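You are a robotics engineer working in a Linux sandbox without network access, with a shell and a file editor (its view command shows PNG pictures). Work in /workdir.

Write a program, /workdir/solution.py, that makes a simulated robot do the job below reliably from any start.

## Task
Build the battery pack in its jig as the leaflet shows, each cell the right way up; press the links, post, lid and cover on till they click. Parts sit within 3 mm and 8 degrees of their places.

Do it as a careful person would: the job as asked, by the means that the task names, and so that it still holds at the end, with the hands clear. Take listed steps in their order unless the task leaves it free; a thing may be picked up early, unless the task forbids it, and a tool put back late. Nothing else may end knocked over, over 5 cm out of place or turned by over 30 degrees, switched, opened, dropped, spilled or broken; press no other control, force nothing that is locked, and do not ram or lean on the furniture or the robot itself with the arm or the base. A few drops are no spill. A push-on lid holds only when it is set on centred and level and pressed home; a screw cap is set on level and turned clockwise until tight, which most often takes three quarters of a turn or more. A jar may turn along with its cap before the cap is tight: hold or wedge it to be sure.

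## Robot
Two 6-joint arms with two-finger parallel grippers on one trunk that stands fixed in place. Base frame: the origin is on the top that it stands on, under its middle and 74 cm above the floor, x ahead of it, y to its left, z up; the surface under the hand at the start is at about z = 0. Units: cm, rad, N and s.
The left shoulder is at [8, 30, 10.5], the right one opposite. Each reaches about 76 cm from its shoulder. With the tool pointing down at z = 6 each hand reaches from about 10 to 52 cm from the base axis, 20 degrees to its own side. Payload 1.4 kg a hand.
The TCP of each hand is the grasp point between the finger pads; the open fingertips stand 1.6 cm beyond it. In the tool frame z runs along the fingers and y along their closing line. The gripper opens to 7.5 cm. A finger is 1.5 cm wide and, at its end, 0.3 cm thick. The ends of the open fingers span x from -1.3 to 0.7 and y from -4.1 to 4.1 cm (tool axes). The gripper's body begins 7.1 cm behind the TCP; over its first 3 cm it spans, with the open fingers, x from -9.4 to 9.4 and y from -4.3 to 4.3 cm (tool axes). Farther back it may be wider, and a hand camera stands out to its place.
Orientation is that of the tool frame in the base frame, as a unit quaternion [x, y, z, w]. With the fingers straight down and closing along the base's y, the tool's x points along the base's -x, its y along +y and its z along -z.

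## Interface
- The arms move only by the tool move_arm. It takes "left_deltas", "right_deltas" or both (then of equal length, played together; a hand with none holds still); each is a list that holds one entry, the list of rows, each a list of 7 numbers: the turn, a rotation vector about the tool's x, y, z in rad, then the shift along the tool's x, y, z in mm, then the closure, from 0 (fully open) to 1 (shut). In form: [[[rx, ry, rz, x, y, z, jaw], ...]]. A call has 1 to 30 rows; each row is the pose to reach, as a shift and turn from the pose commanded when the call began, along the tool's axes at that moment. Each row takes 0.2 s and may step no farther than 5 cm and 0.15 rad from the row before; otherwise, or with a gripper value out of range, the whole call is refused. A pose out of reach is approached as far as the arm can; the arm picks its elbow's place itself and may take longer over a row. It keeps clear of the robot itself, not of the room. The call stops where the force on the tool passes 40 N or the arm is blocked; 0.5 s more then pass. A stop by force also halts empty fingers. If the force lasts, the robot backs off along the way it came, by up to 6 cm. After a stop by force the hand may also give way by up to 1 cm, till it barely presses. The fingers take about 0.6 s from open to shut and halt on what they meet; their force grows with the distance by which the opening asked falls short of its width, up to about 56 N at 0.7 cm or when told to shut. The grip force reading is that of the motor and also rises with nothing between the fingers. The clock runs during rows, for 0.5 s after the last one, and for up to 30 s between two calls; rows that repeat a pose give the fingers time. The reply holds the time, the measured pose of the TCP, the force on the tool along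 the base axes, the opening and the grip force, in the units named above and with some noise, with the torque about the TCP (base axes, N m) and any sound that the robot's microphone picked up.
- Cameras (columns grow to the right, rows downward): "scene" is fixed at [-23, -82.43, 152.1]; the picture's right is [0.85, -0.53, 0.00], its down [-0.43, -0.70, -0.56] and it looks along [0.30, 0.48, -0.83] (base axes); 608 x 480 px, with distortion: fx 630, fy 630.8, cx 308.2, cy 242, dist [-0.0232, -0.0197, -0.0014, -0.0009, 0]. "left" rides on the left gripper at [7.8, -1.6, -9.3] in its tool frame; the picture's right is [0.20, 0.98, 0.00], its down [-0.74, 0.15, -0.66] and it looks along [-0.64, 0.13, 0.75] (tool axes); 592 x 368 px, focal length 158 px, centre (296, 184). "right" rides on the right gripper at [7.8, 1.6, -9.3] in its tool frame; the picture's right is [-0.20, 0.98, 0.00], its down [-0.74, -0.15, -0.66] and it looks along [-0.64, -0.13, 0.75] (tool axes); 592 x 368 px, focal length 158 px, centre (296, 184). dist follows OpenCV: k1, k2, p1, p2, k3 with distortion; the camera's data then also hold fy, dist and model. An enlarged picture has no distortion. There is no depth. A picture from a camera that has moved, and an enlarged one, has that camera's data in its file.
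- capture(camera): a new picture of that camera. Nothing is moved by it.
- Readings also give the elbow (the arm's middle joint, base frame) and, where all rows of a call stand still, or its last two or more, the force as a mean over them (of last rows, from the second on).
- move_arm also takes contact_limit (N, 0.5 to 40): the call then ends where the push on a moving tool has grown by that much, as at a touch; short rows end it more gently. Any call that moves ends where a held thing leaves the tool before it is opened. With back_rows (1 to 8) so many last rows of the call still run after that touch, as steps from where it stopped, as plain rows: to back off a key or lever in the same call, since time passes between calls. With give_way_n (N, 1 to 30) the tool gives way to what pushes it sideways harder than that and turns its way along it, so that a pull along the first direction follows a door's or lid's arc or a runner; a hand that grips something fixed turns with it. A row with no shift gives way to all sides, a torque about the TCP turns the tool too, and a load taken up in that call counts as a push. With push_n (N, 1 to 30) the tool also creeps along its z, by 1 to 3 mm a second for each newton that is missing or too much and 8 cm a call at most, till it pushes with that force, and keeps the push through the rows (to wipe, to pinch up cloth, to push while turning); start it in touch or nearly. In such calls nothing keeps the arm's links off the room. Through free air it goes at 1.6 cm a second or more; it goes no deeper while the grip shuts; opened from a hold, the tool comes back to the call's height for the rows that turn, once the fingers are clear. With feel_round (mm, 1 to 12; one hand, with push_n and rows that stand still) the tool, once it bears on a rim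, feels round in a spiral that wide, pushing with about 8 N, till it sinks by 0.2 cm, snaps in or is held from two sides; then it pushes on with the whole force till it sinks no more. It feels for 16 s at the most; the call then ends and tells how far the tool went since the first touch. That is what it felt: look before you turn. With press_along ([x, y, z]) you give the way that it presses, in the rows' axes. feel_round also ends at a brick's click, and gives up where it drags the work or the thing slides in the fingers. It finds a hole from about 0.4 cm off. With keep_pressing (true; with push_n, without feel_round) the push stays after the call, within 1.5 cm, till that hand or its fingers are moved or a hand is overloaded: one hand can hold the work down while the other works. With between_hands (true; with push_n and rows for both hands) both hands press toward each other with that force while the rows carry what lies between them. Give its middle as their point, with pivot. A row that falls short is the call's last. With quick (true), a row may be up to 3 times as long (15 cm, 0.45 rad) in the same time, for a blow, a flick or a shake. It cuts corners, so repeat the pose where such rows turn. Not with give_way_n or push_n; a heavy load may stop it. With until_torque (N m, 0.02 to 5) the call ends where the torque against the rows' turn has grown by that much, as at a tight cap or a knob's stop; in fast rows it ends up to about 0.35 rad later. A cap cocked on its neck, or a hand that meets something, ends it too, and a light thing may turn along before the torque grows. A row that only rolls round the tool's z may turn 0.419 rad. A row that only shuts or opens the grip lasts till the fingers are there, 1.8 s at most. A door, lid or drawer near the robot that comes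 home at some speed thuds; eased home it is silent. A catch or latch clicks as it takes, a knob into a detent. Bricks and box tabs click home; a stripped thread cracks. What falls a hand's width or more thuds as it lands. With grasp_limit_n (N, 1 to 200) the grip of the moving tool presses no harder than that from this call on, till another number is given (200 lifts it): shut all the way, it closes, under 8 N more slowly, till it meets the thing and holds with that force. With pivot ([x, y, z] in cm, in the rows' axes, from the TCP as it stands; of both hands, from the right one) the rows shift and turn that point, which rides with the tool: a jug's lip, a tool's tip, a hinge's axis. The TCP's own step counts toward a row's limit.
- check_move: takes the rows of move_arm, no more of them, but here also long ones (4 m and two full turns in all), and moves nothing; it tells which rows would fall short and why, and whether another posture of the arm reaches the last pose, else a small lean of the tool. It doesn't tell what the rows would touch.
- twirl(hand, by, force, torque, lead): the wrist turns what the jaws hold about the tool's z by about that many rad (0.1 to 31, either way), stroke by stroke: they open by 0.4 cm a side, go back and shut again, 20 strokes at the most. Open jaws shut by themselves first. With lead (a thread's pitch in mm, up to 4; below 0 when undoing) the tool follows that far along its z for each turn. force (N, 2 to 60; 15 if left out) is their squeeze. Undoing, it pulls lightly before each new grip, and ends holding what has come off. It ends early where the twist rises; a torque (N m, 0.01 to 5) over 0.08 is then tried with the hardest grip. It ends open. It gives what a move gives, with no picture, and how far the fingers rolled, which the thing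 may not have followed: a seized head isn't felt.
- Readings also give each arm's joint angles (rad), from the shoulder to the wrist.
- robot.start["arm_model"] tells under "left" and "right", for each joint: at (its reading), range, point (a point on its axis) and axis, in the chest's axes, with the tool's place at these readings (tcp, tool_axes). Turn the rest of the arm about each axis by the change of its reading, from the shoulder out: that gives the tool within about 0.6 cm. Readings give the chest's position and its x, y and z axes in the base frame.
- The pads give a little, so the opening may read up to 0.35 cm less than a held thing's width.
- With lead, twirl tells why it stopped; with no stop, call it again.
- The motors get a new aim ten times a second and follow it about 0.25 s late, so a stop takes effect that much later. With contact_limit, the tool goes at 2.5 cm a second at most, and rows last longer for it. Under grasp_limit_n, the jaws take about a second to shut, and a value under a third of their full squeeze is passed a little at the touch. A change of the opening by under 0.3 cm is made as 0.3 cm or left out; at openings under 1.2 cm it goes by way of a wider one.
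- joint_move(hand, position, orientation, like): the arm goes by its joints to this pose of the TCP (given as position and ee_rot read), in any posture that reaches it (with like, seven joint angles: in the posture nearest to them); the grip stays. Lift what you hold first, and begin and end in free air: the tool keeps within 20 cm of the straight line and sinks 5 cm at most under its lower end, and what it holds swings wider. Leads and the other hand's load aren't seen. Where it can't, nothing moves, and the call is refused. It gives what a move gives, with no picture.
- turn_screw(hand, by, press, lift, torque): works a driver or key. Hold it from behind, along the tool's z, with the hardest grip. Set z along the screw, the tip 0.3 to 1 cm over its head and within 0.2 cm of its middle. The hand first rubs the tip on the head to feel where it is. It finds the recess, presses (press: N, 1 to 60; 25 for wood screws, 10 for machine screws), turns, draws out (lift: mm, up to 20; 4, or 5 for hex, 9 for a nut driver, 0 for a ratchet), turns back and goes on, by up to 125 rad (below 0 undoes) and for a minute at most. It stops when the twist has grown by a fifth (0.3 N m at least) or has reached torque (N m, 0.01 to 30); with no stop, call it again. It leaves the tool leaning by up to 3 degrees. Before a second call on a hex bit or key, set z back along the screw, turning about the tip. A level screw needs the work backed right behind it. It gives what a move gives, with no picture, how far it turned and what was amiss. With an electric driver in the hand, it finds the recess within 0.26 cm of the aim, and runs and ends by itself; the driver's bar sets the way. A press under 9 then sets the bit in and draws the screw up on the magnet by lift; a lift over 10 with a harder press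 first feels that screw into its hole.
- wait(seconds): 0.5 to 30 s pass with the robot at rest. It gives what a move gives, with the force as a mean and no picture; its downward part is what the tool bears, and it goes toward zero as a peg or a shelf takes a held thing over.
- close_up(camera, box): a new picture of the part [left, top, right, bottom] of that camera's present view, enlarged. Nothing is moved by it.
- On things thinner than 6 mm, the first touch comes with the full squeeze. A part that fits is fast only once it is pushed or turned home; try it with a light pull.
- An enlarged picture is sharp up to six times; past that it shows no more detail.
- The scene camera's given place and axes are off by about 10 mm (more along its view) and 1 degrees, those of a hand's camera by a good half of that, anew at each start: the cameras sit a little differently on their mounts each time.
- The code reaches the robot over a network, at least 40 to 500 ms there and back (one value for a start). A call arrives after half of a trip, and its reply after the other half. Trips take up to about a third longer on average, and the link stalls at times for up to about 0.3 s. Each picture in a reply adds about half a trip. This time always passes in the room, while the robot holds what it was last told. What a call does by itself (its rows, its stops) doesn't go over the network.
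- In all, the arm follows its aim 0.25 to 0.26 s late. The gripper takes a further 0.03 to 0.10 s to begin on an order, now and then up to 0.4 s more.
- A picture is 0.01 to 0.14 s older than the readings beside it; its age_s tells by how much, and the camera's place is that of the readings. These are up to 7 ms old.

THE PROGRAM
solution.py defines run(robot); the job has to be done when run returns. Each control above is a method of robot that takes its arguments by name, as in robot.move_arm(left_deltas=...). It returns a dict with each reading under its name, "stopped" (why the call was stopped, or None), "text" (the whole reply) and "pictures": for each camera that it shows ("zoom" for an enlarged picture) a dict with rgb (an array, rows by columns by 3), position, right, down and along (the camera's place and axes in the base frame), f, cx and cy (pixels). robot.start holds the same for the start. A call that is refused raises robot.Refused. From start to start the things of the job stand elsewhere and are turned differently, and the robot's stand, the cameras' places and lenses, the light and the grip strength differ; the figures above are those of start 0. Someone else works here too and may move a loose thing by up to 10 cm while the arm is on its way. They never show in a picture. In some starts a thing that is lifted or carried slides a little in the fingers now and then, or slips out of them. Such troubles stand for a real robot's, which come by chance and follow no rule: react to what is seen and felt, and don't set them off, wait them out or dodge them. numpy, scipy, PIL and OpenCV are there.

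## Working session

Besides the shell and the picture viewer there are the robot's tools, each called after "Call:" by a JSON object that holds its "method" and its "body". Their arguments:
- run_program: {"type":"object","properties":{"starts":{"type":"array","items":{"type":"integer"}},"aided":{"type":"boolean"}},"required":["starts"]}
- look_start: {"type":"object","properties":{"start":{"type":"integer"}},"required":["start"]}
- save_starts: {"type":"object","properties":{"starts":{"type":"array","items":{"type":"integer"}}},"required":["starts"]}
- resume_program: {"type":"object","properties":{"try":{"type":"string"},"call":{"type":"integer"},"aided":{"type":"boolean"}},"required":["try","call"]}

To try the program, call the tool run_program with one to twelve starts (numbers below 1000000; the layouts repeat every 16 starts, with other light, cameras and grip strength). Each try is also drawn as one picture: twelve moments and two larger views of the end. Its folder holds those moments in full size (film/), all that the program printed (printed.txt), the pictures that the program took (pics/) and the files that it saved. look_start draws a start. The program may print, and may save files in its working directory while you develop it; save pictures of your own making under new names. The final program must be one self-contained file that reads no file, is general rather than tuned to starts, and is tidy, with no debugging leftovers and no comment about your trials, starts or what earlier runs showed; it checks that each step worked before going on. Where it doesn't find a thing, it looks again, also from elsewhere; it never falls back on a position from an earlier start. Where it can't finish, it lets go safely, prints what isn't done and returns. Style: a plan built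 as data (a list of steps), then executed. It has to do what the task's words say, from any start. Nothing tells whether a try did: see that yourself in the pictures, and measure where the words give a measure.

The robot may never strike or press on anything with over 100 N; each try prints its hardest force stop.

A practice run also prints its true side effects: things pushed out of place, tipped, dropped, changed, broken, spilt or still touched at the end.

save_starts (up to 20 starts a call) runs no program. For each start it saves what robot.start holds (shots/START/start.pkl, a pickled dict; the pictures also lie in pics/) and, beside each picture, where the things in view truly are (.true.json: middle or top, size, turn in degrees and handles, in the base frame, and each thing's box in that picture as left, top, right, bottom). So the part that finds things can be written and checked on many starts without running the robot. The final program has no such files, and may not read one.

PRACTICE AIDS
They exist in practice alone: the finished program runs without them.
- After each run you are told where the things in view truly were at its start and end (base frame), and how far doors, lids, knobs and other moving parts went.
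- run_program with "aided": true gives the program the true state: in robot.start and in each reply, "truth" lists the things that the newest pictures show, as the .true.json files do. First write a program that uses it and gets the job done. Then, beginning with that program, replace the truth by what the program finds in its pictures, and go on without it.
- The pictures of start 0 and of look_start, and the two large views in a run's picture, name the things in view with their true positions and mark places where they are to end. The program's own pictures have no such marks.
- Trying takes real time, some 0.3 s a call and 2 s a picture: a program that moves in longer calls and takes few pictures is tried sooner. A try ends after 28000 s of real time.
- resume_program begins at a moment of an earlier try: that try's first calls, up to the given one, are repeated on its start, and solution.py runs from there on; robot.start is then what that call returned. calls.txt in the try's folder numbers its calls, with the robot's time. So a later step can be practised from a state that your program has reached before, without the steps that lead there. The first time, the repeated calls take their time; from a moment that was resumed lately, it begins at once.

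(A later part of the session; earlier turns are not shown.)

```bash
cd /workdir && ls src dev && wc -l src/* && cat dev/mk.sh && cat src/a_geometry.py src/b_shapes.py src/c_parts.py
```

```text
dev:
after.py
chk.py
common.py
f1.py
fitcell.py
fr1.py
fr2.py
hooks.py
ins.py
insp.py
mk.sh
mont.py
p1.py
plan1.py
plan2.py
rs.py
st.sh
sub.py
x1.py
x2.py
x3.py
x4.py

src:
a_geometry.py
b_shapes.py
c_parts.py
d_vision.py
e_arm.py
f_sight.py
g_ground.py
h_planner.py
i_skills.py
j_plan.py
  154 src/a_geometry.py
  137 src/b_shapes.py
  173 src/c_parts.py
  195 src/d_vision.py
  238 src/e_arm.py
  333 src/f_sight.py
  120 src/g_ground.py
  215 src/h_planner.py
  347 src/i_skills.py
   34 src/j_plan.py
 1946 total
#!/bin/bash
cd /workdir; cat src/?_*.py "$@" > solution.py; python3 -c "
import time;t=time.time();exec(compile(''.join(open(f).read() for f in sorted(__import__('glob').glob('/workdir/src/?_*.py'))),'s','exec'));print('import %.1fs'%(time.time()-t))"; python3 -m py_compile solution.py; date
"""Builds the battery pack in its jig.

The hand cameras find the parts by colour and measure them by fitting edge
models. One Kalman filter holds the poses of the parts together with the errors
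of both arms. A planner picks arm and grasp for each step of PLAN, with a stop on
the table where a part has to be turned or handed on. Units: cm, rad, N.
"""
import contextlib
import copy
import itertools
import math
from dataclasses import dataclass

import cv2
import numpy as np
from scipy.spatial.transform import Rotation

cv2.setNumThreads(1)
PI = math.pi
X, Y, Z = range(3)
EYE = np.eye(4)


class Trouble(Exception):
    """A move did not go as it should."""


class Hopeless(Exception):
    """The job cannot be finished."""


# ---------------------------------------------------------------- geometry

def spin(axis, angle):
    """Turns about X, Y or Z as 4x4 poses, for one angle or an array of them."""
    angle = np.asarray(angle, float)
    pose = np.tile(EYE, angle.shape + (1, 1))
    i, j = (axis + 1) % 3, (axis + 2) % 3
    pose[..., i, i] = pose[..., j, j] = np.cos(angle)
    pose[..., j, i] = np.sin(angle)
    pose[..., i, j] = -pose[..., j, i]
    return pose


def shift(x=0.0, y=0.0, z=0.0):
    offset = np.stack(np.broadcast_arrays(x, y, z), -1)
    pose = np.tile(EYE, offset.shape[:-1] + (1, 1))
    pose[..., :3, 3] = offset
    return pose


def inverse(pose):
    return np.linalg.inv(pose)


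def nudge(step):
    """The pose for a rotation vector and a shift, given as six numbers."""
    step = np.array(step, float)
    pose = shift(*np.moveaxis(step[..., 3:], -1, 0))
    turns = Rotation.from_rotvec(step[..., :3].reshape(-1, 3)).as_matrix()
    pose[..., :3, :3] = turns.reshape(pose[..., :3, :3].shape)
    return pose


def offset(first, second):
    """The six numbers that nudge one pose into another, in the axes of the first."""
    step = inverse(first) @ second
    turns = Rotation.from_matrix(step[..., :3, :3].reshape(-1, 3, 3)).as_rotvec()
    return np.concatenate([turns.reshape(step[..., :3, 3].shape), step[..., :3, 3]], -1)


def carry(pose, points):
    return points @ np.swapaxes(pose[..., :3, :3], -1, -2) + pose[..., None, :3, 3]


def length(vectors):
    return np.linalg.norm(vectors, axis=-1)


def unit(vectors):
    return vectors / np.maximum(length(vectors), 1e-12)[..., None]


def squared(pose):
    """The same pose with exactly orthogonal axes."""
    return nudge(offset(EYE, pose))


def grid(*axes):
    return np.stack(np.meshgrid(*axes, indexing="ij"), -1).reshape(-1, len(axes))


# ---------------------------------------------------------------- kinematics

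SIDES = {"left": 1, "right": -1}
DOWN = spin(Y, PI)
UPPER_ARM, FOREARM, WRIST, CRANK = 26.4, 25.22, 7.4, 0.2402
TCP = shift(4.4, 0, 16.63)
LOWEST = np.array([-1.75, -1.2, 0.45, -1.536, -1.536, -2.059])
HIGHEST = np.array([1.75, 2.0, 2.9, 1.536, 1.536, 2.059])
FULL_GAP = 7.5


def shoulder(side):
    return shift(6, 30 * SIDES[side], 10.5)


def camera_mount(side):
    sign = SIDES[side]
    return shift(7.78, -1.61 * sign, -9.28) @ spin(Z, PI / 2 - 0.2043 * sign) @ spin(X, -0.7163)


def links(side, joints):
    """Poses of the elbow, the wrist's two joints and the tool."""
    q = np.moveaxis(joints, -1, 0)
    elbow = shoulder(side) @ spin(Z, q[0]) @ shift(2) @ spin(Y, q[1] - PI / 2) @ shift(UPPER_ARM)
    pitch = elbow @ spin(Y, q[2] - CRANK) @ shift(FOREARM)
    wrist = pitch @ spin(Y, q[3] + CRANK) @ shift(WRIST)
    tool = wrist @ spin(Y, -PI / 2) @ spin(X, q[4]) @ spin(Z, q[5]) @ DOWN @ TCP
    return elbow, pitch, wrist, tool


def forward(side, joints):
    return links(side, joints)[-1]


def backward(side, tool):
    """Joint angles for tool poses; out of reach, the elbow comes out below its range."""
    wrist = inverse(shoulder(side)) @ tool @ inverse(TCP)
    heading = np.arctan2(wrist[..., 1, 3], wrist[..., 0, 3])
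    wrist = spin(Z, -heading) @ wrist
    along = wrist[..., :3, 2]
    slope = np.arctan2(along[..., 0], -along[..., 2]) - PI / 2
    out = wrist[..., 0, 3] - 2 - WRIST * np.cos(slope)
    up = wrist[..., 2, 3] - WRIST * np.sin(slope)
    span = np.clip(np.hypot(out, up), 3, UPPER_ARM + FOREARM - 1e-6)
    aim = np.arctan2(up, out)
    upper = aim + np.arccos((span ** 2 + UPPER_ARM ** 2 - FOREARM ** 2) / (2 * span * UPPER_ARM))
    lower = aim - np.arccos((span ** 2 + FOREARM ** 2 - UPPER_ARM ** 2) / (2 * span * FOREARM))
    swing = np.arcsin(np.clip(along[..., 1], -1, 1))
    rest = spin(X, -swing) @ spin(Y, slope + PI / 2) @ wrist @ DOWN
    roll = np.arctan2(rest[..., 1, 0], rest[..., 0, 0])
    return np.stack([heading, PI / 2 - upper, CRANK + upper - lower, lower - slope - CRANK, swing, roll], -1)


def joint_room(joints):
    """How far the nearest joint is from the end of its range."""
    return np.minimum(joints - LOWEST, HIGHEST - joints).min(-1)


def over_table(side, heading, radius, height, roll=0.0, tilt=0.0):
    """A tool pose given round the arm's own axis; headings count toward the robot's middle."""
    foot = shift(*shoulder(side)[:2, 3]) @ spin(Z, -SIDES[side] * heading)
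    return foot @ shift(radius, 0, height) @ spin(Y, -tilt) @ spin(Z, -SIDES[side] * roll) @ DOWN


# ---------------------------------------------------------------- shapes

def slab(size_x, size_y, radius, levels, x=0.0, y=0.0):
    """Outlines of a rounded box, one for each level (height, inset)."""
    arc = (np.arange(4)[:, None] + np.linspace(0, 1, 5)).ravel() * PI / 2
    corners = np.repeat([[1, 1], [-1, 1], [-1, -1], [1, -1]], 5, 0) * [size_x / 2 - radius, size_y / 2 - radius]
    return np.array([np.c_[corners + [x, y] + (radius - inset) * np.c_[np.cos(arc), np.sin(arc)], np.full(20, z)]
                     for z, inset in levels])


def rod(radius, levels, x=0.0, y=0.0, sides=32):
    arc = (np.arange(sides) + 0.5) * 2 * PI / sides
    ring = np.c_[np.cos(arc), np.sin(arc)] * 1.003
    return np.array([np.c_[[x, y] + (radius - inset) * ring, np.full(sides, z)] for z, inset in levels])


def block(*levels):
    """Rectangular outlines, one for each level (x0, x1, y0, y1, height)."""
    return np.array([[[x1, y1, z], [x0, y1, z], [x0, y0, z], [x1, y0, z]] for x0, x1, y0, y1, z in levels], float)


def box(x0, x1, y0, y1, *heights):
    return block(*[(x0, x1, y0, y1, z) for z in heights])


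def plain(*heights):
    return [(z, 0.0) for z in heights]


def facing(outline):
    centred = outline - outline.mean(0)
    return unit(np.cross(centred, np.roll(centred, -1, 0)).sum(0))


@dataclass
class Solid:
    """A convex body through a stack of outlines; without foot or top, that outline draws no edge."""
    paint: str
    outlines: np.ndarray
    creases: bool = False
    foot: bool = True
    top: bool = True

    def __post_init__(self):
        here, ahead = self.outlines, np.roll(self.outlines, -1, 1)
        self.walls = unit(np.cross(ahead[:-1] - here[:-1] + ahead[1:] - here[1:], here[1:] - here[:-1]))
        self.up = facing(here[0])
        self.normals = np.r_[self.walls.reshape(-1, 3), [-self.up, self.up]]
        self.depths = (self.normals * np.r_[here[:-1].reshape(-1, 3), here[[0, -1], 0]]).sum(1)
        self.corners = here.reshape(-1, 3)

    def edges(self):
        """Rows of start, end, the normals on both sides, and whether it shows as a crease."""
        here, ahead = self.outlines, np.roll(self.outlines, -1, 1)
        cap = np.tile(self.up, (1, here.shape[1], 1))
        faces = np.concatenate([-cap, self.walls, cap])
        level = np.dstack([here, ahead, faces[:-1], faces[1:]])[1 - self.foot:len(here) - 1 + self.top]
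        rising = np.dstack([here[:-1], here[1:], np.roll(self.walls, 1, 1), self.walls])
        rows = np.concatenate([level, rising]).reshape(-1, 12)
        return np.c_[rows, ((rows[:, 6:9] * rows[:, 9:]).sum(1) < 0.87) & self.creases]

    def triangles(self):
        here, ahead = self.outlines, np.roll(self.outlines, -1, 1)
        hubs = np.broadcast_to(here.mean(1, keepdims=True), here.shape)
        sets = [(here[:-1], ahead[:-1], ahead[1:]), (here[:-1], ahead[1:], here[1:]),
                (hubs[0], ahead[0], here[0]), (hubs[-1], here[-1], ahead[-1])]
        return np.concatenate([np.stack(corners, -2).reshape(-1, 3, 3) for corners in sets])

    def contains(self, points, margin=0.0):
        return (points @ self.normals.T < self.depths + margin).all(-1)

    def hides(self, points, eye, margin):
        room = self.depths + margin - points @ self.normals.T
        rate = (eye - points) @ self.normals.T
        with np.errstate(all="ignore"):
            reach = room / rate
        enter, leave = np.where(rate < 0, reach, -1).max(1), np.where(rate > 0, reach, 1).min(1)
        return (enter < leave) & (leave * length(eye - points) > 0.03)


@dataclass
class Mark:
    """A flat convex patch: a label, or the mouth of a hole."""
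    paint: str
    outline: np.ndarray

    def __post_init__(self):
        self.outline = self.outline.reshape(-1, 3)
        self.up = facing(self.outline)

    def edges(self):
        ups = np.tile(self.up, (len(self.outline), 2))
        return np.c_[self.outline, np.roll(self.outline, -1, 0), ups, np.ones(len(ups))]

    def covers(self, points):
        inward = np.cross(self.up, np.roll(self.outline, -1, 0) - self.outline)
        inside = (points @ inward.T > (inward * self.outline).sum(1)).all(1)
        return inside & (np.abs((points - self.outline[0]) @ self.up) < 0.1)


def scatter(triangles, count):
    """Evenly spread points on triangles, with their normals, triangle numbers and area each."""
    across = np.cross(triangles[:, 1] - triangles[:, 0], triangles[:, 2] - triangles[:, 0])
    total = np.cumsum(length(across) / 2)
    index = np.searchsorted(total, (np.arange(count) + 0.5) / count * total[-1])
    u, v = np.sqrt(np.arange(count) * 0.7548777 % 1), np.arange(count) * 0.5698403 % 1
    points = np.einsum("kn,nkj->nj", [1 - u, u * (1 - v), u * v], triangles[index])
    return points, unit(across)[index], index, total[-1] / count


class Shape:
    """What a thing looks like: its edges, and spots of paint all over its surface."""

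    def __init__(self, *pieces):
        self.solids = [piece for piece in pieces if isinstance(piece, Solid)]
        self.edges = np.concatenate([piece.edges() for piece in pieces])
        self.corners = np.concatenate([solid.corners for solid in self.solids])
        self.middle = (self.corners.min(0) + self.corners.max(0)) / 2
        self.radius = length(self.corners - self.middle).max()
        triangles = [solid.triangles() for solid in self.solids]
        spots, normals, index, self.spot_area = scatter(np.concatenate(triangles), int(300 + 130 * self.radius))
        paints = np.repeat([solid.paint for solid in self.solids], [len(t) for t in triangles]).astype(object)[index]
        for piece in pieces:
            if isinstance(piece, Mark):
                paints[piece.covers(spots)] = piece.paint
        shown = ~np.any([solid.contains(spots + 0.02 * normals) for solid in self.solids], 0) & (paints != "any")
        self.spots, self.normals, self.paints = spots[shown], normals[shown], paints[shown]

    def hides(self, points, eye, margin=-0.015):
        """Which points this shape hides from the eye, all in its own axes."""
        near = length(np.cross(unit(points - eye), self.middle - eye)) < self.radius + 1
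        hidden = np.zeros(len(points), bool)
        if near.any():
            hidden[near] = np.any([solid.hides(points[near], eye, margin) for solid in self.solids], 0)
        return hidden


# ---------------------------------------------------------------- the parts

HOLES = [((column - 2) * 2.7, row * 1.3) for column in range(5) for row in (1, -1)]
LINK_FINS = [(-1.35, 1.3), (-1.35, -1.3), (4.05, 1.3), (4.05, -1.3)]
POST_FIN, SENSOR_HOLE = (-5.4, 0.0), (1.35, 0.0)
POCKETS = [(4.2 * column, y) for column in range(-2, 3) for y in (-2.7, 2.7)]


def base_shape():
    fin = block((-0.125, 0.125, -0.5, 0.5, 3.0), (-0.125, 0.125, -0.5, 0.5, 5.2), (-0.075, 0.075, -0.45, 0.45, 5.4))
    fins = [shift(*at) for at in LINK_FINS] + [shift(*POST_FIN) @ spin(Z, PI / 2)]
    labels = [spin(Z, turn) @ shift(2.484 * k, -2.8) @ spin(X, PI / 2) for k in range(-2, 3) for turn in (0, PI)]
    return Shape(Solid("teal", slab(13.9, 5.6, 0.92, plain(0.16, 2.47)), creases=True),
                 Solid("teal", slab(13.5, 5.2, 0.7, plain(2.47, 3.0)), creases=True, foot=False),
                 Solid("yellow", box(-7.7, -6.85, -0.7, 0.7, 0.2, 2.0), creases=True),
                 *[Solid("teal", carry(pose, fin), foot=False) for pose in fins],
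                 *[Mark("teal", rod(1.162, plain(2.96), *at)) for at in HOLES],
                 Mark("teal", rod(0.442, plain(2.96), *SENSOR_HOLE)),
                 *[Mark("any", carry(pose, box(-1, 1, 1.28, 2.07, 0))) for pose in labels])


def jig_shape():
    def rail(paint, turn, start, end, inner):
        levels = [(start, end, inner + cut, inner + 0.81, z) for cut, z in ((0, 0.4), (0, 1.2), (0.2, 1.4))]
        return Solid(paint, carry(spin(Z, turn), block(*levels)), creases=True)
    return Shape(Solid("steel", slab(19.55, 8.77, 0.48, plain(0.23, 0.36))), Solid("any", box(-1, 1, -1, 1, 0, 0.23)),
                 rail("steel", 0, -6, 6, 2.855), rail("steel", PI, -6, 6, 2.855), rail("steel", -PI / 2, -2.8, 2.8, 7),
                 rail("yellow", PI / 2, 0.8, 2.8, 7), rail("yellow", PI / 2, -2.8, -0.8, 7),
                 *[Solid("any", rod(0.48, plain(0.5, 0.8), x, y, sides=6)) for x in (-8.9, 8.9) for y in (-3.41, 3.41)])


def rack_shape():
    return Shape(Solid("wood", slab(20.8, 9.2, 0.42, plain(0, 1.25)), creases=True),
                 *[Solid("any", box(x - 0.8, x + 0.8, -0.88, 0.88, 0, 0.15)) for x in (-11.2, 11.2)],
                 *[Mark("any", rod(1.195, plain(1.25), *at)) for at in POCKETS])


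def stand_shape():
    return Shape(Solid("wood", slab(3.22, 3.22, 0.42, plain(0, 1.45)), creases=True),
                 Solid("metal", box(-3.2, 3.2, -0.88, 0.88, 0, 0.12)), Mark("any", rod(0.477, plain(1.45))),
                 *[Solid("any", rod(0.47, plain(0.22, 0.55), x, sides=6)) for x in (-2.5, 2.5)])


def sensor_shape():
    return Shape(Solid("shiny", rod(0.4, [(0, 0.08), (0.08, 0), (2.9, 0)]), creases=True),
                 Solid("white", rod(0.4, [(2.9, 0), (4.12, 0), (4.2, 0.08)]), foot=False))


def cell_shape():
    return Shape(Solid("green", rod(1.12, [(0, 0.05), (0.05, 0), (3.38, 0)]), top=False),
                 Solid("red", rod(1.122, plain(3.38, 4.1)), creases=True),
                 Solid("green", rod(1.12, [(4.1, 0), (4.23, 0), (4.28, 0.08)]), foot=False),
                 Mark("red", rod(0.977, plain(4.29))), Mark("metal", rod(0.49, plain(4.29))),
                 Mark("metal", rod(0.94, plain(0))[:, ::-1]))


def link_shape():
    return Shape(Solid("orange", slab(4.4, 1.6, 0.5, [(0, 0), (0.9, 0), (0.94, 0.04)])),
                 Mark("any", box(-0.156, 0.156, -0.537, 0.537, 0.94)),
                 *[Mark("metal", box(x - 0.796, x + 0.796, -0.398, 0.398, 0.98)) for x in (-1.2, 1.2)])


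def post_shape():
    contacts = [spin(Z, turn) @ shift(y=-1.3) @ spin(X, PI / 2) for turn in (0, PI)]
    return Shape(Solid("black", slab(2.02, 2.59, 0.34, [(1.0, 0), (4.39, 0), (4.6, 0.21)]), foot=False),
                 Solid("black", slab(1.78, 3.42, 0.13, plain(0, 0.97), y=0.48)),
                 Solid("red", slab(1.78, 0.97, 0.15, plain(0, 0.95), y=-1.7)),
                 Mark("red", box(-0.745, 0.745, -1.02, -0.075, 4.6)),
                 *[Mark("any", carry(pose, box(-0.45, 0.45, 2.69, 4.21, 0))) for pose in contacts])


def lid_shape():
    return Shape(Solid("teal", slab(14.1, 5.75, 0.93, [(0, 0), (3.45, 0), (3.6, 0.15)])),
                 Mark("hole", box(-6.46, -4.38, -1.32, 1.32, 3.6)))


def cover_shape():
    return Shape(Solid("yellow", slab(2.53, 3.13, 0.53, [(0, 0), (2.08, 0), (2.2, 0.12)])))


def finger_solids(gap, root=-4.0):
    """Both fingers at this opening, in the tool's axes, from the tips back to the given z."""
    tip, waist = np.array([-0.58, 0.65, 0, 0.285, 1.6]), np.array([-2.85, 0.7, 0.06, 0.73, -1.14])
    back = waist + np.array([0.9, -0.035, -0.067, -0.38, 1]) * (root - waist[4])
    solids = []
    for outlines, top in ((block(back, waist), False), (block(waist, tip), True)):
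        outlines = outlines + [0, gap / 2, 0]
        solids += [Solid("black", side, foot=False, top=top) for side in (outlines, outlines[:, ::-1] * [1, -1, 1])]
    return solids


GRIPPER_BODY = Solid("black", box(-9.4, 0.9, -4.3, 4.3, -12.0, -6.9))


@dataclass
class Grasp:
    """Where the tool stands in a part's own axes, how wide the part is there, and how poor a hold it is."""
    pose: np.ndarray
    width: float
    cost: float


def grasps(width, turns, pads, leans, upside_down=False):
    """Grasps across the part's y, turned about its z, with the pads at (x, z, cost), leaning by some degrees."""
    flip = spin(Y, PI) if upside_down else EYE
    return [Grasp(spin(Z, turn) @ shift(x, 0, z) @ flip @ spin(Y, math.radians(lean)) @ DOWN @ shift(z=-1.0), width, cost)
            for turn in turns for x, z, cost in pads for lean in leans]


def fan(degrees, step):
    return np.arange(-degrees, degrees + 1, step)


@dataclass(eq=False)
class Kind:
    """A sort of thing: the paints that give it away, the ways it rests on a table, the turns about its z that
    leave it the same, and the grasps that hold it. The first few rests (parks) will do for setting it down."""
    name: str
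    shape: Shape
    clues: tuple = ()
    count: int = 1
    rests: tuple = (EYE,)
    twins: int = 1
    grasps: tuple = ()
    parks: int = 1

    def __post_init__(self):
        self.paint, self.round = self.shape.solids[0].paint, self.twins > 2
        self.twins = spin(Z, np.arange(self.twins) * 2 * PI / self.twins)
        rests = np.array(self.rests)
        corners = carry(rests, self.shape.corners)
        middles = carry(rests, self.shape.middle[None])[:, 0]
        self.rests = shift(-middles[:, X], -middles[:, Y], -corners[..., Z].min(1)) @ rests
        self.lies = np.concatenate([self.turned(rest) for rest in self.rests])
        fingers = {width: Shape(*finger_solids(width + 0.4)).spots for width in {grasp.width for grasp in self.grasps}}
        self.grasps = [grasp for grasp in self.grasps if not any(
            solid.contains(carry(grasp.pose, fingers[grasp.width]), 0.15).any() for solid in self.shape.solids)]

    def turned(self, rest):
        """A rest at each heading that looks different, in steps of 30 degrees."""
        count = 12 // len(self.twins) if abs(rest[Z, Z]) > 0.5 else 12
        return spin(Z, np.arange(count) * PI / 6) @ rest


BOTH, ACROSS = (0, PI), (PI / 2, -PI / 2)
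FLIPPED, ON_SIDES = spin(Y, PI), (spin(Y, PI / 2), spin(Y, -PI / 2))
JIG = Kind("jig", jig_shape(), ("steel",))
RACK = Kind("rack", rack_shape(), ("wood",), twins=2)
STAND = Kind("sensor stand", stand_shape(), ("wood",), twins=2)
BASE = Kind("base", base_shape(), ("teal",), grasps=grasps(
    5.6, BOTH, [(x, z, abs(x) / 4 + z - 2) for x in fan(4, 2) for z in (2.0, 2.3)], fan(30, 10)))
LID = Kind("lid", lid_shape(), ("teal",), grasps=grasps(
    5.75, BOTH, [(x, 2.2, abs(x) / 3) for x in fan(4, 2)], fan(30, 10)))
COVER = Kind("cover", cover_shape(), ("yellow",), twins=2, grasps=(
    grasps(3.13, [0], [(0, 1.3, 0)], fan(40, 10)) + grasps(2.53, [PI / 2], [(0, 1.3, 0)], fan(40, 10))))
LINK = Kind("link", link_shape(), ("orange", "wood"), count=4, twins=2, grasps=(
    grasps(1.6, [0], [(0, 1.0, 0), (0, 1.12, 0.8)], fan(45, 5))
    + grasps(4.4, [PI / 2], [(0, 1.0, 1.0), (0, 1.12, 1.8)], fan(40, 10))))
STEEP = np.array([40, 45, 50, 55, 60, 70, 80, 90, 100, 110, 120, 130])
POST = Kind("post", post_shape(), ("black",), rests=(EYE, *ON_SIDES), parks=3, grasps=(
    grasps(2.6, BOTH, [(0, 3.3, 0)], fan(30, 10)) + grasps(2.0, ACROSS, [(0, 3.3, 0)], fan(30, 10))
    + [grasp for side in (1, -1) for grasp in grasps(2.6, BOTH, [(0.25 * side, 3.4, 0.2)], side * STEEP)
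       + grasps(4.4, BOTH, [(0.25 * side, 0.5, 1.0)], side * STEEP[4:])]))
CELL = Kind("cell", cell_shape(), ("green", "red"), count=10, rests=(EYE, FLIPPED, ON_SIDES[0]), twins=12, parks=2, grasps=(
    grasps(2.2, [0], [(0, 3.7, 0)], fan(60, 6)) + grasps(2.2, [0], [(0, 0.6, 0)], fan(60, 6), upside_down=True)
    + grasps(2.2, [0], [(0.38, 3.7, 0.8)], range(0, 49, 6)) + grasps(2.2, [0], [(-0.38, 0.6, 0.8)], range(0, 49, 6), True)
    + grasps(2.2, [0], [(0, 2.15, 0), (0, 0.9, 0.5), (0, 3.4, 0.5)], (-105, -90, -75, 75, 90, 105))))
SENSOR = Kind("sensor", sensor_shape(), ("white",), rests=(EYE, ON_SIDES[0]), twins=12, grasps=(
    grasps(0.8, [0], [(0, 3.5, 0)], fan(30, 6))
    + [grasp for side in (1, -1) for grasp in grasps(0.8, [0], [(0.45 * side, 3.5, 1.0)], side * STEEP[:5])]))
KINDS = (JIG, RACK, BASE, LID, STAND, COVER, LINK, POST, CELL, SENSOR)
```

```bash
cd /workdir && cat src/d_vision.py
```

```text
# ---------------------------------------------------------------- vision

# For each paint: its palest and deepest tint (log of red and of blue over green), the
# scatter of the tint, and the range of its log brightness against the table's.
PAINTS = {
    "teal": ((-0.55, -0.07), (-1.5, -0.12), 0.07, (-2.2, 0.5)),
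    "green": ((-0.45, -0.55), (-0.85, -0.8), 0.1, (-1.8, 0.5)),
    "wood": ((0.2, -0.33), (0.36, -0.7), 0.04, (-1.0, 0.7)),
    "yellow": ((0.18, -0.7), (0.27, -2.1), 0.045, (-1.3, 0.7)),
    "orange": ((0.4, -0.55), (0.68, -1.5), 0.06, (-1.2, 0.6)),
    "red": ((0.6, -0.08), (1.6, -0.25), 0.1, (-1.6, 0.4)),
    "steel": ((0.0, 0.02), (-0.04, 0.14), 0.04, (-0.9, 0.5)),
    "metal": ((0.0, 0.0), (-0.03, 0.1), 0.05, (-1.0, 1.2)),
    "shiny": ((-0.03, 0.03), (0.17, -0.3), 0.06, (-1.0, 1.2)),
    "white": ((0.0, 0.0), (0.04, -0.14), 0.04, (0.0, 1.2)),
    "black": ((0.0, 0.02), (-0.06, -0.03), 0.06, (-3.0, -0.2)),
    "hole": ((0.0, 0.0), (-0.6, -0.1), 0.15, (-4.0, -1.4)),
}
RANDOM = np.random.default_rng(0)


def disc(radius):
    return cv2.getStructuringElement(cv2.MORPH_ELLIPSE, (2 * int(radius) + 1,) * 2)


def tints(rgb):
    logs = np.log(cv2.GaussianBlur(rgb.astype(np.float32), (0, 0), 0.7) + 6)
    return np.dstack([logs[..., 0] - logs[..., 1], logs[..., 2] - logs[..., 1], logs.mean(2)])


def paint_distance(tint, pale, deep, spread, brightness):
    along = np.float32(deep) - np.float32(pale)
    away = tint[..., :2] - np.float32(pale)
    away -= np.clip(away @ along / (along @ along + 1e-9), 0, 1)[..., None] * along
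    outside = tint[..., 2] - np.clip(tint[..., 2], *brightness)
    return np.sqrt((away[..., 0] ** 2 + away[..., 1] ** 2) / spread ** 2 + (outside / 0.12) ** 2)


class Picture:
    """One picture of a hand camera; all poses given to it are in the camera's axes."""

    def __init__(self, data, balance, table):
        self.rgb, self.focal = data["rgb"], data["f"]
        self.centre = np.array([data["cx"], data["cy"]]) - 0.5
        self.size = np.array(self.rgb.shape[1::-1])
        self.smooth = cv2.GaussianBlur(self.rgb.astype(np.float32), (0, 0), 0.7)
        self.tint = tints(self.rgb) - np.float32(balance)
        self.off_table = paint_distance(self.tint, table * 0.85, table * 1.3, 0.04, (-1.4, 0.6))
        self.covered = np.zeros(self.rgb.shape[:2], bool)
        self.scores = {}

    def project(self, points):
        return self.focal * points[..., :2] / np.maximum(points[..., 2:], 0.5) + self.centre

    def rays(self, pixels):
        return np.c_[(pixels - self.centre) / self.focal, np.ones(len(pixels))]

    def inside(self, pixels, border=0):
        return ((pixels >= border) & (pixels <= self.size - 1 - border)).all(-1)

    def index(self, pixels):
        pixels = np.clip(np.rint(pixels), 0, self.size - 1).astype(int)
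        return pixels[..., 1], pixels[..., 0]

    def mask(self, placed, grow=0):
        """The pixels that groups of solids at their poses take up."""
        mask = np.zeros(self.rgb.shape[:2], np.uint8)
        for solids, pose in placed:
            for solid in solids:
                corners = carry(pose, solid.corners)
                if (corners[:, 2] > 1).any():
                    hull = cv2.convexHull(np.rint(self.project(corners)).astype(np.int32))
                    cv2.fillConvexPoly(mask, hull, 1)
                    cv2.polylines(mask, [hull], True, 1, 1 + 2 * int(grow))
        return mask > 0

    def without(self, placed):
        """The same picture with some more solids covered."""
        rest = copy.copy(self)
        rest.covered = self.covered | self.mask(placed)
        return rest

    def score(self, paint):
        """From 1 where a pixel shows this paint to -1 where it does not."""
        if paint not in self.scores:
            distance = paint_distance(self.tint, *PAINTS[paint])
            self.scores[paint] = np.clip(np.minimum(3, self.off_table) - distance, -1, 1)
        return self.scores[paint]

    def paint_match(self, shape, poses, chosen=slice(None)):
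        """For each pose, the area in pixels that shows the right paint less the area that does not,
        and the whole area in view. A shape's rarer paints count more."""
        spots, paints = carry(poses, shape.spots[chosen]), shape.paints[chosen]
        normals = shape.normals[chosen] @ np.swapaxes(poses[..., :3, :3], -1, -2)
        pixels = self.project(spots)
        rows, columns = self.index(pixels)
        area = np.maximum(-(spots * normals).sum(-1), 0) / np.maximum(spots[..., 2], 2) ** 3
        area *= shape.spot_area * self.focal ** 2 * (self.inside(pixels) & ~self.covered[rows, columns])
        match = whole = np.zeros(poses.shape[:-2])
        for paint in set(paints):
            some = paints == paint
            weight = area[..., some] * (1 if paint == shape.solids[0].paint else 2)
            match = match + (weight * self.score(paint)[rows[..., some], columns[..., some]]).sum(-1)
            whole = whole + weight.sum(-1)
        return match, whole

    def climb(self, shape, poses, steps, chosen=slice(None), tries=48, rounds=9):
        """Random search from each pose for the best match of paint; steps holds, for each, a matrix
        that turns unit noise into a likely nudge."""
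        count = np.arange(len(poses))
        noise = np.zeros((len(poses), 6))
        scale = 30 / max(self.paint_match(shape, poses, chosen)[1].max(), 30)
        for size in np.geomspace(1.3, 0.06, rounds):
            trial = noise[:, None] + size * RANDOM.normal(size=(len(poses), tries, 6)) * (np.arange(tries) > 0)[:, None]
            moved = poses[:, None] @ nudge(trial @ np.swapaxes(steps, 1, 2))
            match = self.paint_match(shape, moved, chosen)[0]
            best = (match * scale - 0.25 * (trial ** 2).sum(-1)).argmax(1)
            noise = trial[count, best]
        return moved[count, best], match[count, best]

    def blur(self, shape, pose, spread):
        """By how many pixels the shape's corners may be off, for this spread of its pose."""
        corners = shape.corners[::7]
        moved = self.project(carry(pose @ nudge(0.1 * np.linalg.cholesky(spread).T), corners))
        return 10 * np.sqrt((length(moved - self.project(carry(pose, corners))) ** 2).sum(0).mean())

    @staticmethod
    def unhidden(shape, pose, points, others, itself=True):
        seen = ~shape.hides(points, inverse(pose)[:3, 3]) if itself else np.ones(len(points), bool)
        for other, other_pose in others:
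            back = inverse(other_pose)
            seen[seen] = ~other.hides(carry(back @ pose, points[seen]), back[:3, 3], 0.01)
        return seen

    def outline(self, shape, pose, others, spacing=4.0):
        """Points along the shape's visible edges, with the edges' directions."""
        edges = shape.edges
        toward = inverse(pose)[:3, 3] - edges[:, :3]
        one, other = (toward * edges[:, 6:9]).sum(1) > 0, (toward * edges[:, 9:12]).sum(1) > 0
        edges = edges[(one != other) | (one & (edges[:, 12] > 0))]
        spans = length(self.project(carry(pose, edges[:, 3:6])) - self.project(carry(pose, edges[:, :3])))
        ends = np.r_[0, np.cumsum(np.minimum(spans, 1500))]
        marks = np.arange(spacing / 2, ends[-1], spacing)
        index = np.searchsorted(ends, marks) - 1
        along = edges[index, 3:6] - edges[index, :3]
        points = edges[index, :3] + ((marks - ends[index]) / np.diff(ends)[index])[:, None] * along
        pixels = self.project(carry(pose, points))
        keep = self.inside(pixels, 4) & ~self.covered[self.index(pixels)]
        keep[keep] = self.unhidden(shape, pose, points[keep], others)
        return points[keep], unit(along[keep])

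    def nearest_edges(self, pixels, across, reach):
        """How far across each pixel the likeliest edge lies, and how clear it is (0 to 1)."""
        steps = np.arange(-reach - 1, reach + 1.01, 0.5)
        lines = pixels[:, None] + steps[:, None] * across[:, None]
        along = across[:, None, ::-1] * [-1, 1]
        profile = sum(cv2.remap(self.smooth, np.float32(lines + k * along), None, cv2.INTER_LINEAR,
                                borderMode=cv2.BORDER_REPLICATE) for k in (-1.5, 0, 1.5)) / 3
        change = profile[:, 2:] - profile[:, :-2]
        grey = change.mean(2, keepdims=True)
        slope = np.sqrt(grey[..., 0] ** 2 + 2 * ((change - grey) ** 2).sum(2))
        slope *= np.clip(np.sqrt(100 / (profile[:, 1:-1].mean(2) + 1)), 1, 1.7)
        before, here, after, steps = slope[:, :-2], slope[:, 1:-1], slope[:, 2:], steps[2:-2]
        merit = ((here >= before) & (here > after)) * np.minimum(here, 25) * np.exp(-(steps / reach) ** 2)
        best = np.arange(len(pixels)), merit.argmax(1)
        bend = np.minimum(before[best] - 2 * here[best] + after[best], -1e-6)
        clarity = np.clip((here[best] - 3) / 7, 0, 1) * (merit[best] > 0)
        return steps[best[1]] + np.clip(0.25 * (before[best] - after[best]) / bend, -0.5, 0.5), clarity

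    def fit(self, shape, pose, expected, spread, others=()):
        """Draws the shape's edges onto the picture's, from a pose near by. Gives the pose, what the
        picture tells about it (an information matrix) and the share of the edges that were met."""
        prior = np.linalg.inv(spread)
        for turn, reach in enumerate((9, 7, 5, 4, 3, 2.5, 2, 2)):
            if turn % 3 == 0:
                points, along = self.outline(shape, pose, others)
            if len(points) < 12:
                return pose, np.zeros((6, 6)), 0.0
            pixels = self.project(carry(pose, points))
            across = unit(self.project(carry(pose, points + 0.01 * along)) - pixels)[:, ::-1] * [1, -1]
            distance, clarity = self.nearest_edges(pixels, across, reach)
            targets, scale = pixels + across * distance[:, None], max(0.9, reach / 2.5)
            for _ in range(3):
                seen = carry(pose, points)
                miss = ((self.project(seen) - targets) * across).sum(1)
                pull = np.c_[across, -(across * seen[:, :2]).sum(1) / seen[:, 2]] * self.focal / seen[:, 2:]
                pull = pull @ pose[:3, :3]
                slopes = np.c_[np.cross(points, pull), pull]
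                weights = 0.3 * clarity / (scale * (1 + (miss / scale) ** 2)) ** 2
                information = slopes.T @ (slopes * weights[:, None])
                push = slopes.T @ (weights * miss) + prior @ offset(expected, pose)
                pose = pose @ nudge(-np.linalg.solve(information + prior, push))
        return pose, information, float((clarity * (np.abs(miss) < 1.1)).mean())
```

```bash
cd /workdir && cat src/h_planner.py
```

```text
# ---------------------------------------------------------------- planning

OPEN_TO_TAKE, OPEN_TO_LEAVE = 1.5, 0.6
RETREAT = 3.0
STOP_COST = 5.0
PARKED = -0.55


@dataclass
class Goal:
    """Where a part is to end, and how far above that it may be let go."""
    pose: np.ndarray
    drops: tuple = (0.0,)


@dataclass
class Move:
    """An arm's next errand: to take a thing, or to leave it at a pose (final, or a stop on the way)."""
    arm: Arm
    thing: Thing
    grasp: Grasp
    tool: np.ndarray
    target: np.ndarray = None
    drop: float = 0.0
    final: bool = False


def above(tool, height):
    """The pose from which the fingers come down: straight above, but square to their closing line."""
    way = unit(EYE[Z, :3] - tool[..., Z, Y, None] * tool[..., :3, Y])
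    return shift(*np.moveaxis(height * way, -1, 0)) @ tool


def raised(arm, joints, height):
    """A posture lifted till the tool is that high: straight up as far as that goes, then by the shoulder
    or, from close to the arm's axis, toward the tucked posture."""
    pose = arm.place(joints)
    for posture in arm.joints_for(shift(z=np.linspace(0, max(height - pose[Z, 3], 0), 12)) @ pose):
        if joint_room(posture) < min(0.1, joint_room(joints) - 1e-6):
            break
        joints = posture
    if length(pose[:2, 3] - arm.axis()) > TUCKED_RADIUS:
        postures = joints - np.outer(np.arange(0, min(1.0, joints[1] - LOWEST[1] - 0.1), 0.01), np.eye(6)[1])
    else:
        postures = np.linspace(joints, np.r_[tucked(arm, heading_of(arm, joints))[:5], joints[5]], 40)
    high = arm.place(postures)[:, Z, 3] > height - 0.01
    return postures[high.argmax() if high.any() else -1]


def tucked(arm, heading):
    return backward(arm.side, over_table(arm.side, heading, TUCKED_RADIUS, TUCKED_HEIGHT))


def heading_of(arm, joints):
    return float(np.clip(-SIDES[arm.side] * joints[0], -1.3, 1.25))


def swung(arm, joints):
    """The same posture, turned away from the mast."""
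    return np.r_[-SIDES[arm.side] * min(heading_of(arm, joints), 0.8), joints[1:]]


class Planner:
    """Chooses arms, grasps, stops and routes for the bench as it is known just now."""

    def __init__(self, arms, relief, failures, daring):
        self.arms, self.relief, self.failures, self.slack = arms, relief, failures, 0.15 * daring

    def robot_room(self, arm, joints, gaps, points):
        """How far the hand stays from its own arm and from the other, which is parked."""
        other = self.arms[arm is self.arms[0]]
        across = column_room(other.side, tucked(other, PARKED), carry(inverse(other.foot(other.errors)), points))
        return np.minimum(own_room(arm, joints, gaps), across - 2.0)

    def tool_costs(self, arm, tools, gaps, lift):
        """How awkward each tool pose is, coming down from that far above; infinite where it will not do."""
        costs = np.full(tools.shape[:-2], np.inf)
        some = (np.abs(tools[..., Z, Y]) < 0.48) & (tools[..., Z, Z] < -0.3)
        joints = arm.joints_for(np.stack([tools[some], above(tools[some], lift)]))
        room = joint_room(joints).min(0)
        some[some], joints, room = room > 0.07, joints[:, room > 0.07], room[room > 0.07]
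        if not some.any():
            return costs
        tools, gaps = tools[some], np.broadcast_to(gaps, some.shape)[some]
        fingers, body = hand_points(arm, joints[0], gaps)
        under, aside = self.relief.room(fingers, FINE), np.full(len(gaps), np.inf)
        close = (distances(self.arms, tools[:, :2, 3]).min(1) < 20) | (tools[:, X, 3] < 12)
        if close.any():
            points = np.concatenate([fingers[close], body[close]], 1)
            aside[close] = np.min([self.robot_room(arm, each, gaps[close], points) for each in joints[:, close]], 0)
        failed = sum(length(tools[:, :3] * [8, 8, 8, 1] - move.tool[:3] * [8, 8, 8, 1]).max(1) < 2
                     for move in self.failures if move.arm is arm)
        costs[some] = (np.where((under > -0.1) & (aside > -self.slack) & (self.relief.room(body, NEAR) > 0.8), 0, np.inf)
                       + 30 * np.maximum(0.17 - under, 0) + 0.7 * (self.relief.room(fingers, NEAR) < 0.12)
                       + 4 * np.maximum(1.0 - aside, 0) ** 2 + np.clip(2.3 - self.relief.room(body, WIDE), 0, 2)
                       + 40 * np.maximum(0.3 - room, 0) ** 2 + 4 * (1 + tools[:, Z, Z]) + 0.5 * failed ** 2
                       + 10 * tools[:, Z, Y] ** 2)
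        return costs

    def fits(self, arm, tool, gap):
        return np.isfinite(self.tool_costs(arm, tool[None], gap, RETREAT)[0])

    def hold_costs(self, holds, kind, poses, openings=(OPEN_TO_TAKE,), lift=RETREAT):
        """For each pose of a part and each hold (an arm and a grasp): the least cost, and the tool's pose for it."""
        costs, tools = [], []
        for arm, some in itertools.groupby(holds, key=lambda hold: hold[0]):
            chosen = [grasp for _, grasp in some]
            options = poses[:, None, None] @ kind.twins[:, None] @ np.array([grasp.pose for grasp in chosen])
            widths = np.array([grasp.width for grasp in chosen])
            each = np.max([self.tool_costs(arm, options, widths + opening, lift) for opening in openings], 0)
            costs.append(each.min(1))
            tools.append(np.take_along_axis(options, each.argmin(1)[:, None, :, None, None], 1)[:, 0])
        return np.concatenate(costs, 1), np.concatenate(tools, 1)

    def hover(self, kind, pose):
        """How far above this pose a part is clear of all around it."""
        return max(0.9 - self.relief.room(carry(pose, np.r_[kind.shape.corners, kind.shape.spots]) * [1, 1, 0], NEAR)
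                   - carry(pose, kind.shape.corners)[:, Z].min(), 1.2)

    def stops(self, kind, rests):
        """Groups of poses on free table at which a part can be set down, one group for each spot."""
        reach = distances(self.arms, SQUARES).min(1)
        spots = SQUARES[self.relief.bare & (reach < 48) & (reach > 16) & (SQUARES[:, X] > 14)]
        around = grid(*[np.linspace(-1, 1, 13)] * 2, [0])
        around = around[length(around) <= 1] * (kind.shape.radius + 0.5)
        spots = spots[self.relief.room(np.c_[spots, np.zeros(len(spots))][:, None] + around, WIDE) == 0]
        lies, groups = np.concatenate([kind.turned(rest) for rest in rests]), []
        while len(spots):
            spot = spots[np.argmin(distances(self.arms, spots).max(1))]
            spots = spots[length(spots - spot) > (6 if len(lies) > 2 else 3.5)]
            groups.append(shift(*spot) @ lies)
        return groups

    def stop_move(self, arm, stops):
        """The cheapest of these stops for the thing that an arm holds, if one will do."""
        grasp = Grasp(inverse(arm.held.pose), arm.width, 0)
        costs, tools = self.hold_costs([(arm, grasp)], arm.held.kind, stops)
        if np.isfinite(costs.min()):
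            return Move(arm, arm.held, grasp, tools[costs.argmin(), 0], stops[costs.argmin()])

    def any_stop(self, arm):
        """A move that rids an arm of what it holds, if need be from a little above the table."""
        stops = np.concatenate(self.stops(arm.held.kind, arm.held.kind.rests) or [[EYE]])
        for drop in (0.0, 0.5, 1.0):
            move = self.stop_move(arm, shift(z=drop) @ stops)
            if move:
                return move
        raise Trouble("there is no room on the table")

    def next_move(self, things, goal):
        """The first move on the cheapest way for one of these like things to the goal, if there is a way."""
        kind, held = things[0].kind, isinstance(things[0].holder, Arm)
        holds = [(arm, grasp) for arm in self.arms for grasp in kind.grasps]
        if held:
            arm = things[0].holder
            holds.append((arm, Grasp(inverse(things[0].pose), arm.width, 0)))
            taking, take_tools = np.r_[[np.inf] * (len(holds) - 1), 0][None], None
        else:
            places = np.array([thing.place() for thing in things])
            taking, take_tools = self.hold_costs(holds, kind, places)
        own = np.array([grasp.cost for _, grasp in holds])
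        lift = max(self.hover(kind, goal.pose) - min(goal.drops), RETREAT)
        ends = [self.hold_costs(holds, kind, shift(z=[drop]) @ goal.pose, (0, OPEN_TO_LEAVE), max(lift - drop, RETREAT))
                for drop in goal.drops]
        ending = np.concatenate([costs + drop for (costs, _), drop in zip(ends, goal.drops)])
        to_go = ending.min(0)
        for rests, bearable in ((kind.rests[:kind.parks], STOP_COST + 1), (kind.rests, 8 * STOP_COST)):
            groups = self.stops(kind, rests) if len(rests) and (taking + own + to_go).min() > bearable else []
            if groups:
                stops = np.concatenate(groups)
                stopping = np.concatenate([self.hold_costs(holds, kind, group)[0] for group in groups])
                regrasps = np.where(np.arange(len(holds)) < len(holds) - held, own, np.inf)
                for _ in range(4):
                    by_stop = stopping + STOP_COST + (stopping + regrasps + to_go).min(1, keepdims=True)
                    to_go = np.minimum(to_go, by_stop.min(0))
        totals = taking + own + to_go
        which, hold = np.unravel_index(totals.argmin(), totals.shape)
        if not np.isfinite(totals.min()):
            return None
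        arm, grasp = holds[hold]
        if not held:
            return Move(arm, things[which], grasp, take_tools[which, hold])
        if ending[:, hold].min() == to_go[hold]:
            end = ending[:, hold].argmin()
            return Move(arm, things[0], grasp, ends[end][1][0, hold], goal.pose, goal.drops[end], True)
        return self.stop_move(arm, stops[by_stop[:, hold].argmin()][None])

    def route_cost(self, arm, stations):
        """How much of a route passes close to something; infinite if it passes too close."""
        joints = np.concatenate([np.linspace(start, end, int(np.abs(end - start).max() / 0.025) + 2)
                                 for start, end in zip(stations, stations[1:])])
        points = list(hand_points(arm, joints, arm.gap))
        if arm.held:
            points.append(carry(arm.place(joints) @ arm.held.pose, arm.held.shape.corners))
        points = np.concatenate(points, 1)
        near, wide = (self.relief.room(points, margin) for margin in (NEAR, WIDE))
        aside = self.robot_room(arm, joints, arm.gap, points)
        if near.min() < 0.6 or aside.min() < -0.6 - self.slack:
            return np.inf
        return np.clip(2 - np.minimum(wide, aside), 0, 2).sum() + 0.01 * len(joints)

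    def route(self, arm, end):
        """Stations from where the arm is to a posture: up, across and down, or else first swung away from the
        mast, or drawn in close to its own axis."""
        start = arm.joints
        routes = [[raised(arm, start, height), raised(arm, end, height)] for height in (11, 14, 17, 21)]
        routes += [[first, swung(arm, first), swung(arm, last), last] for first, last in routes] + [
            [first, tucked(arm, heading_of(arm, first)), tucked(arm, heading_of(arm, last)), last] for first, last in routes[1:3]]
        costs = [self.route_cost(arm, stations) + 0.1 * number for number, stations in enumerate(routes)]
        if not np.isfinite(min(costs)):
            raise Trouble("the way is blocked")
        stations = [start, *routes[np.argmin(costs)], end]
        return [one for before, one in zip(stations, stations[1:]) if np.abs(one - before).max() > 1e-6] or [end]
```

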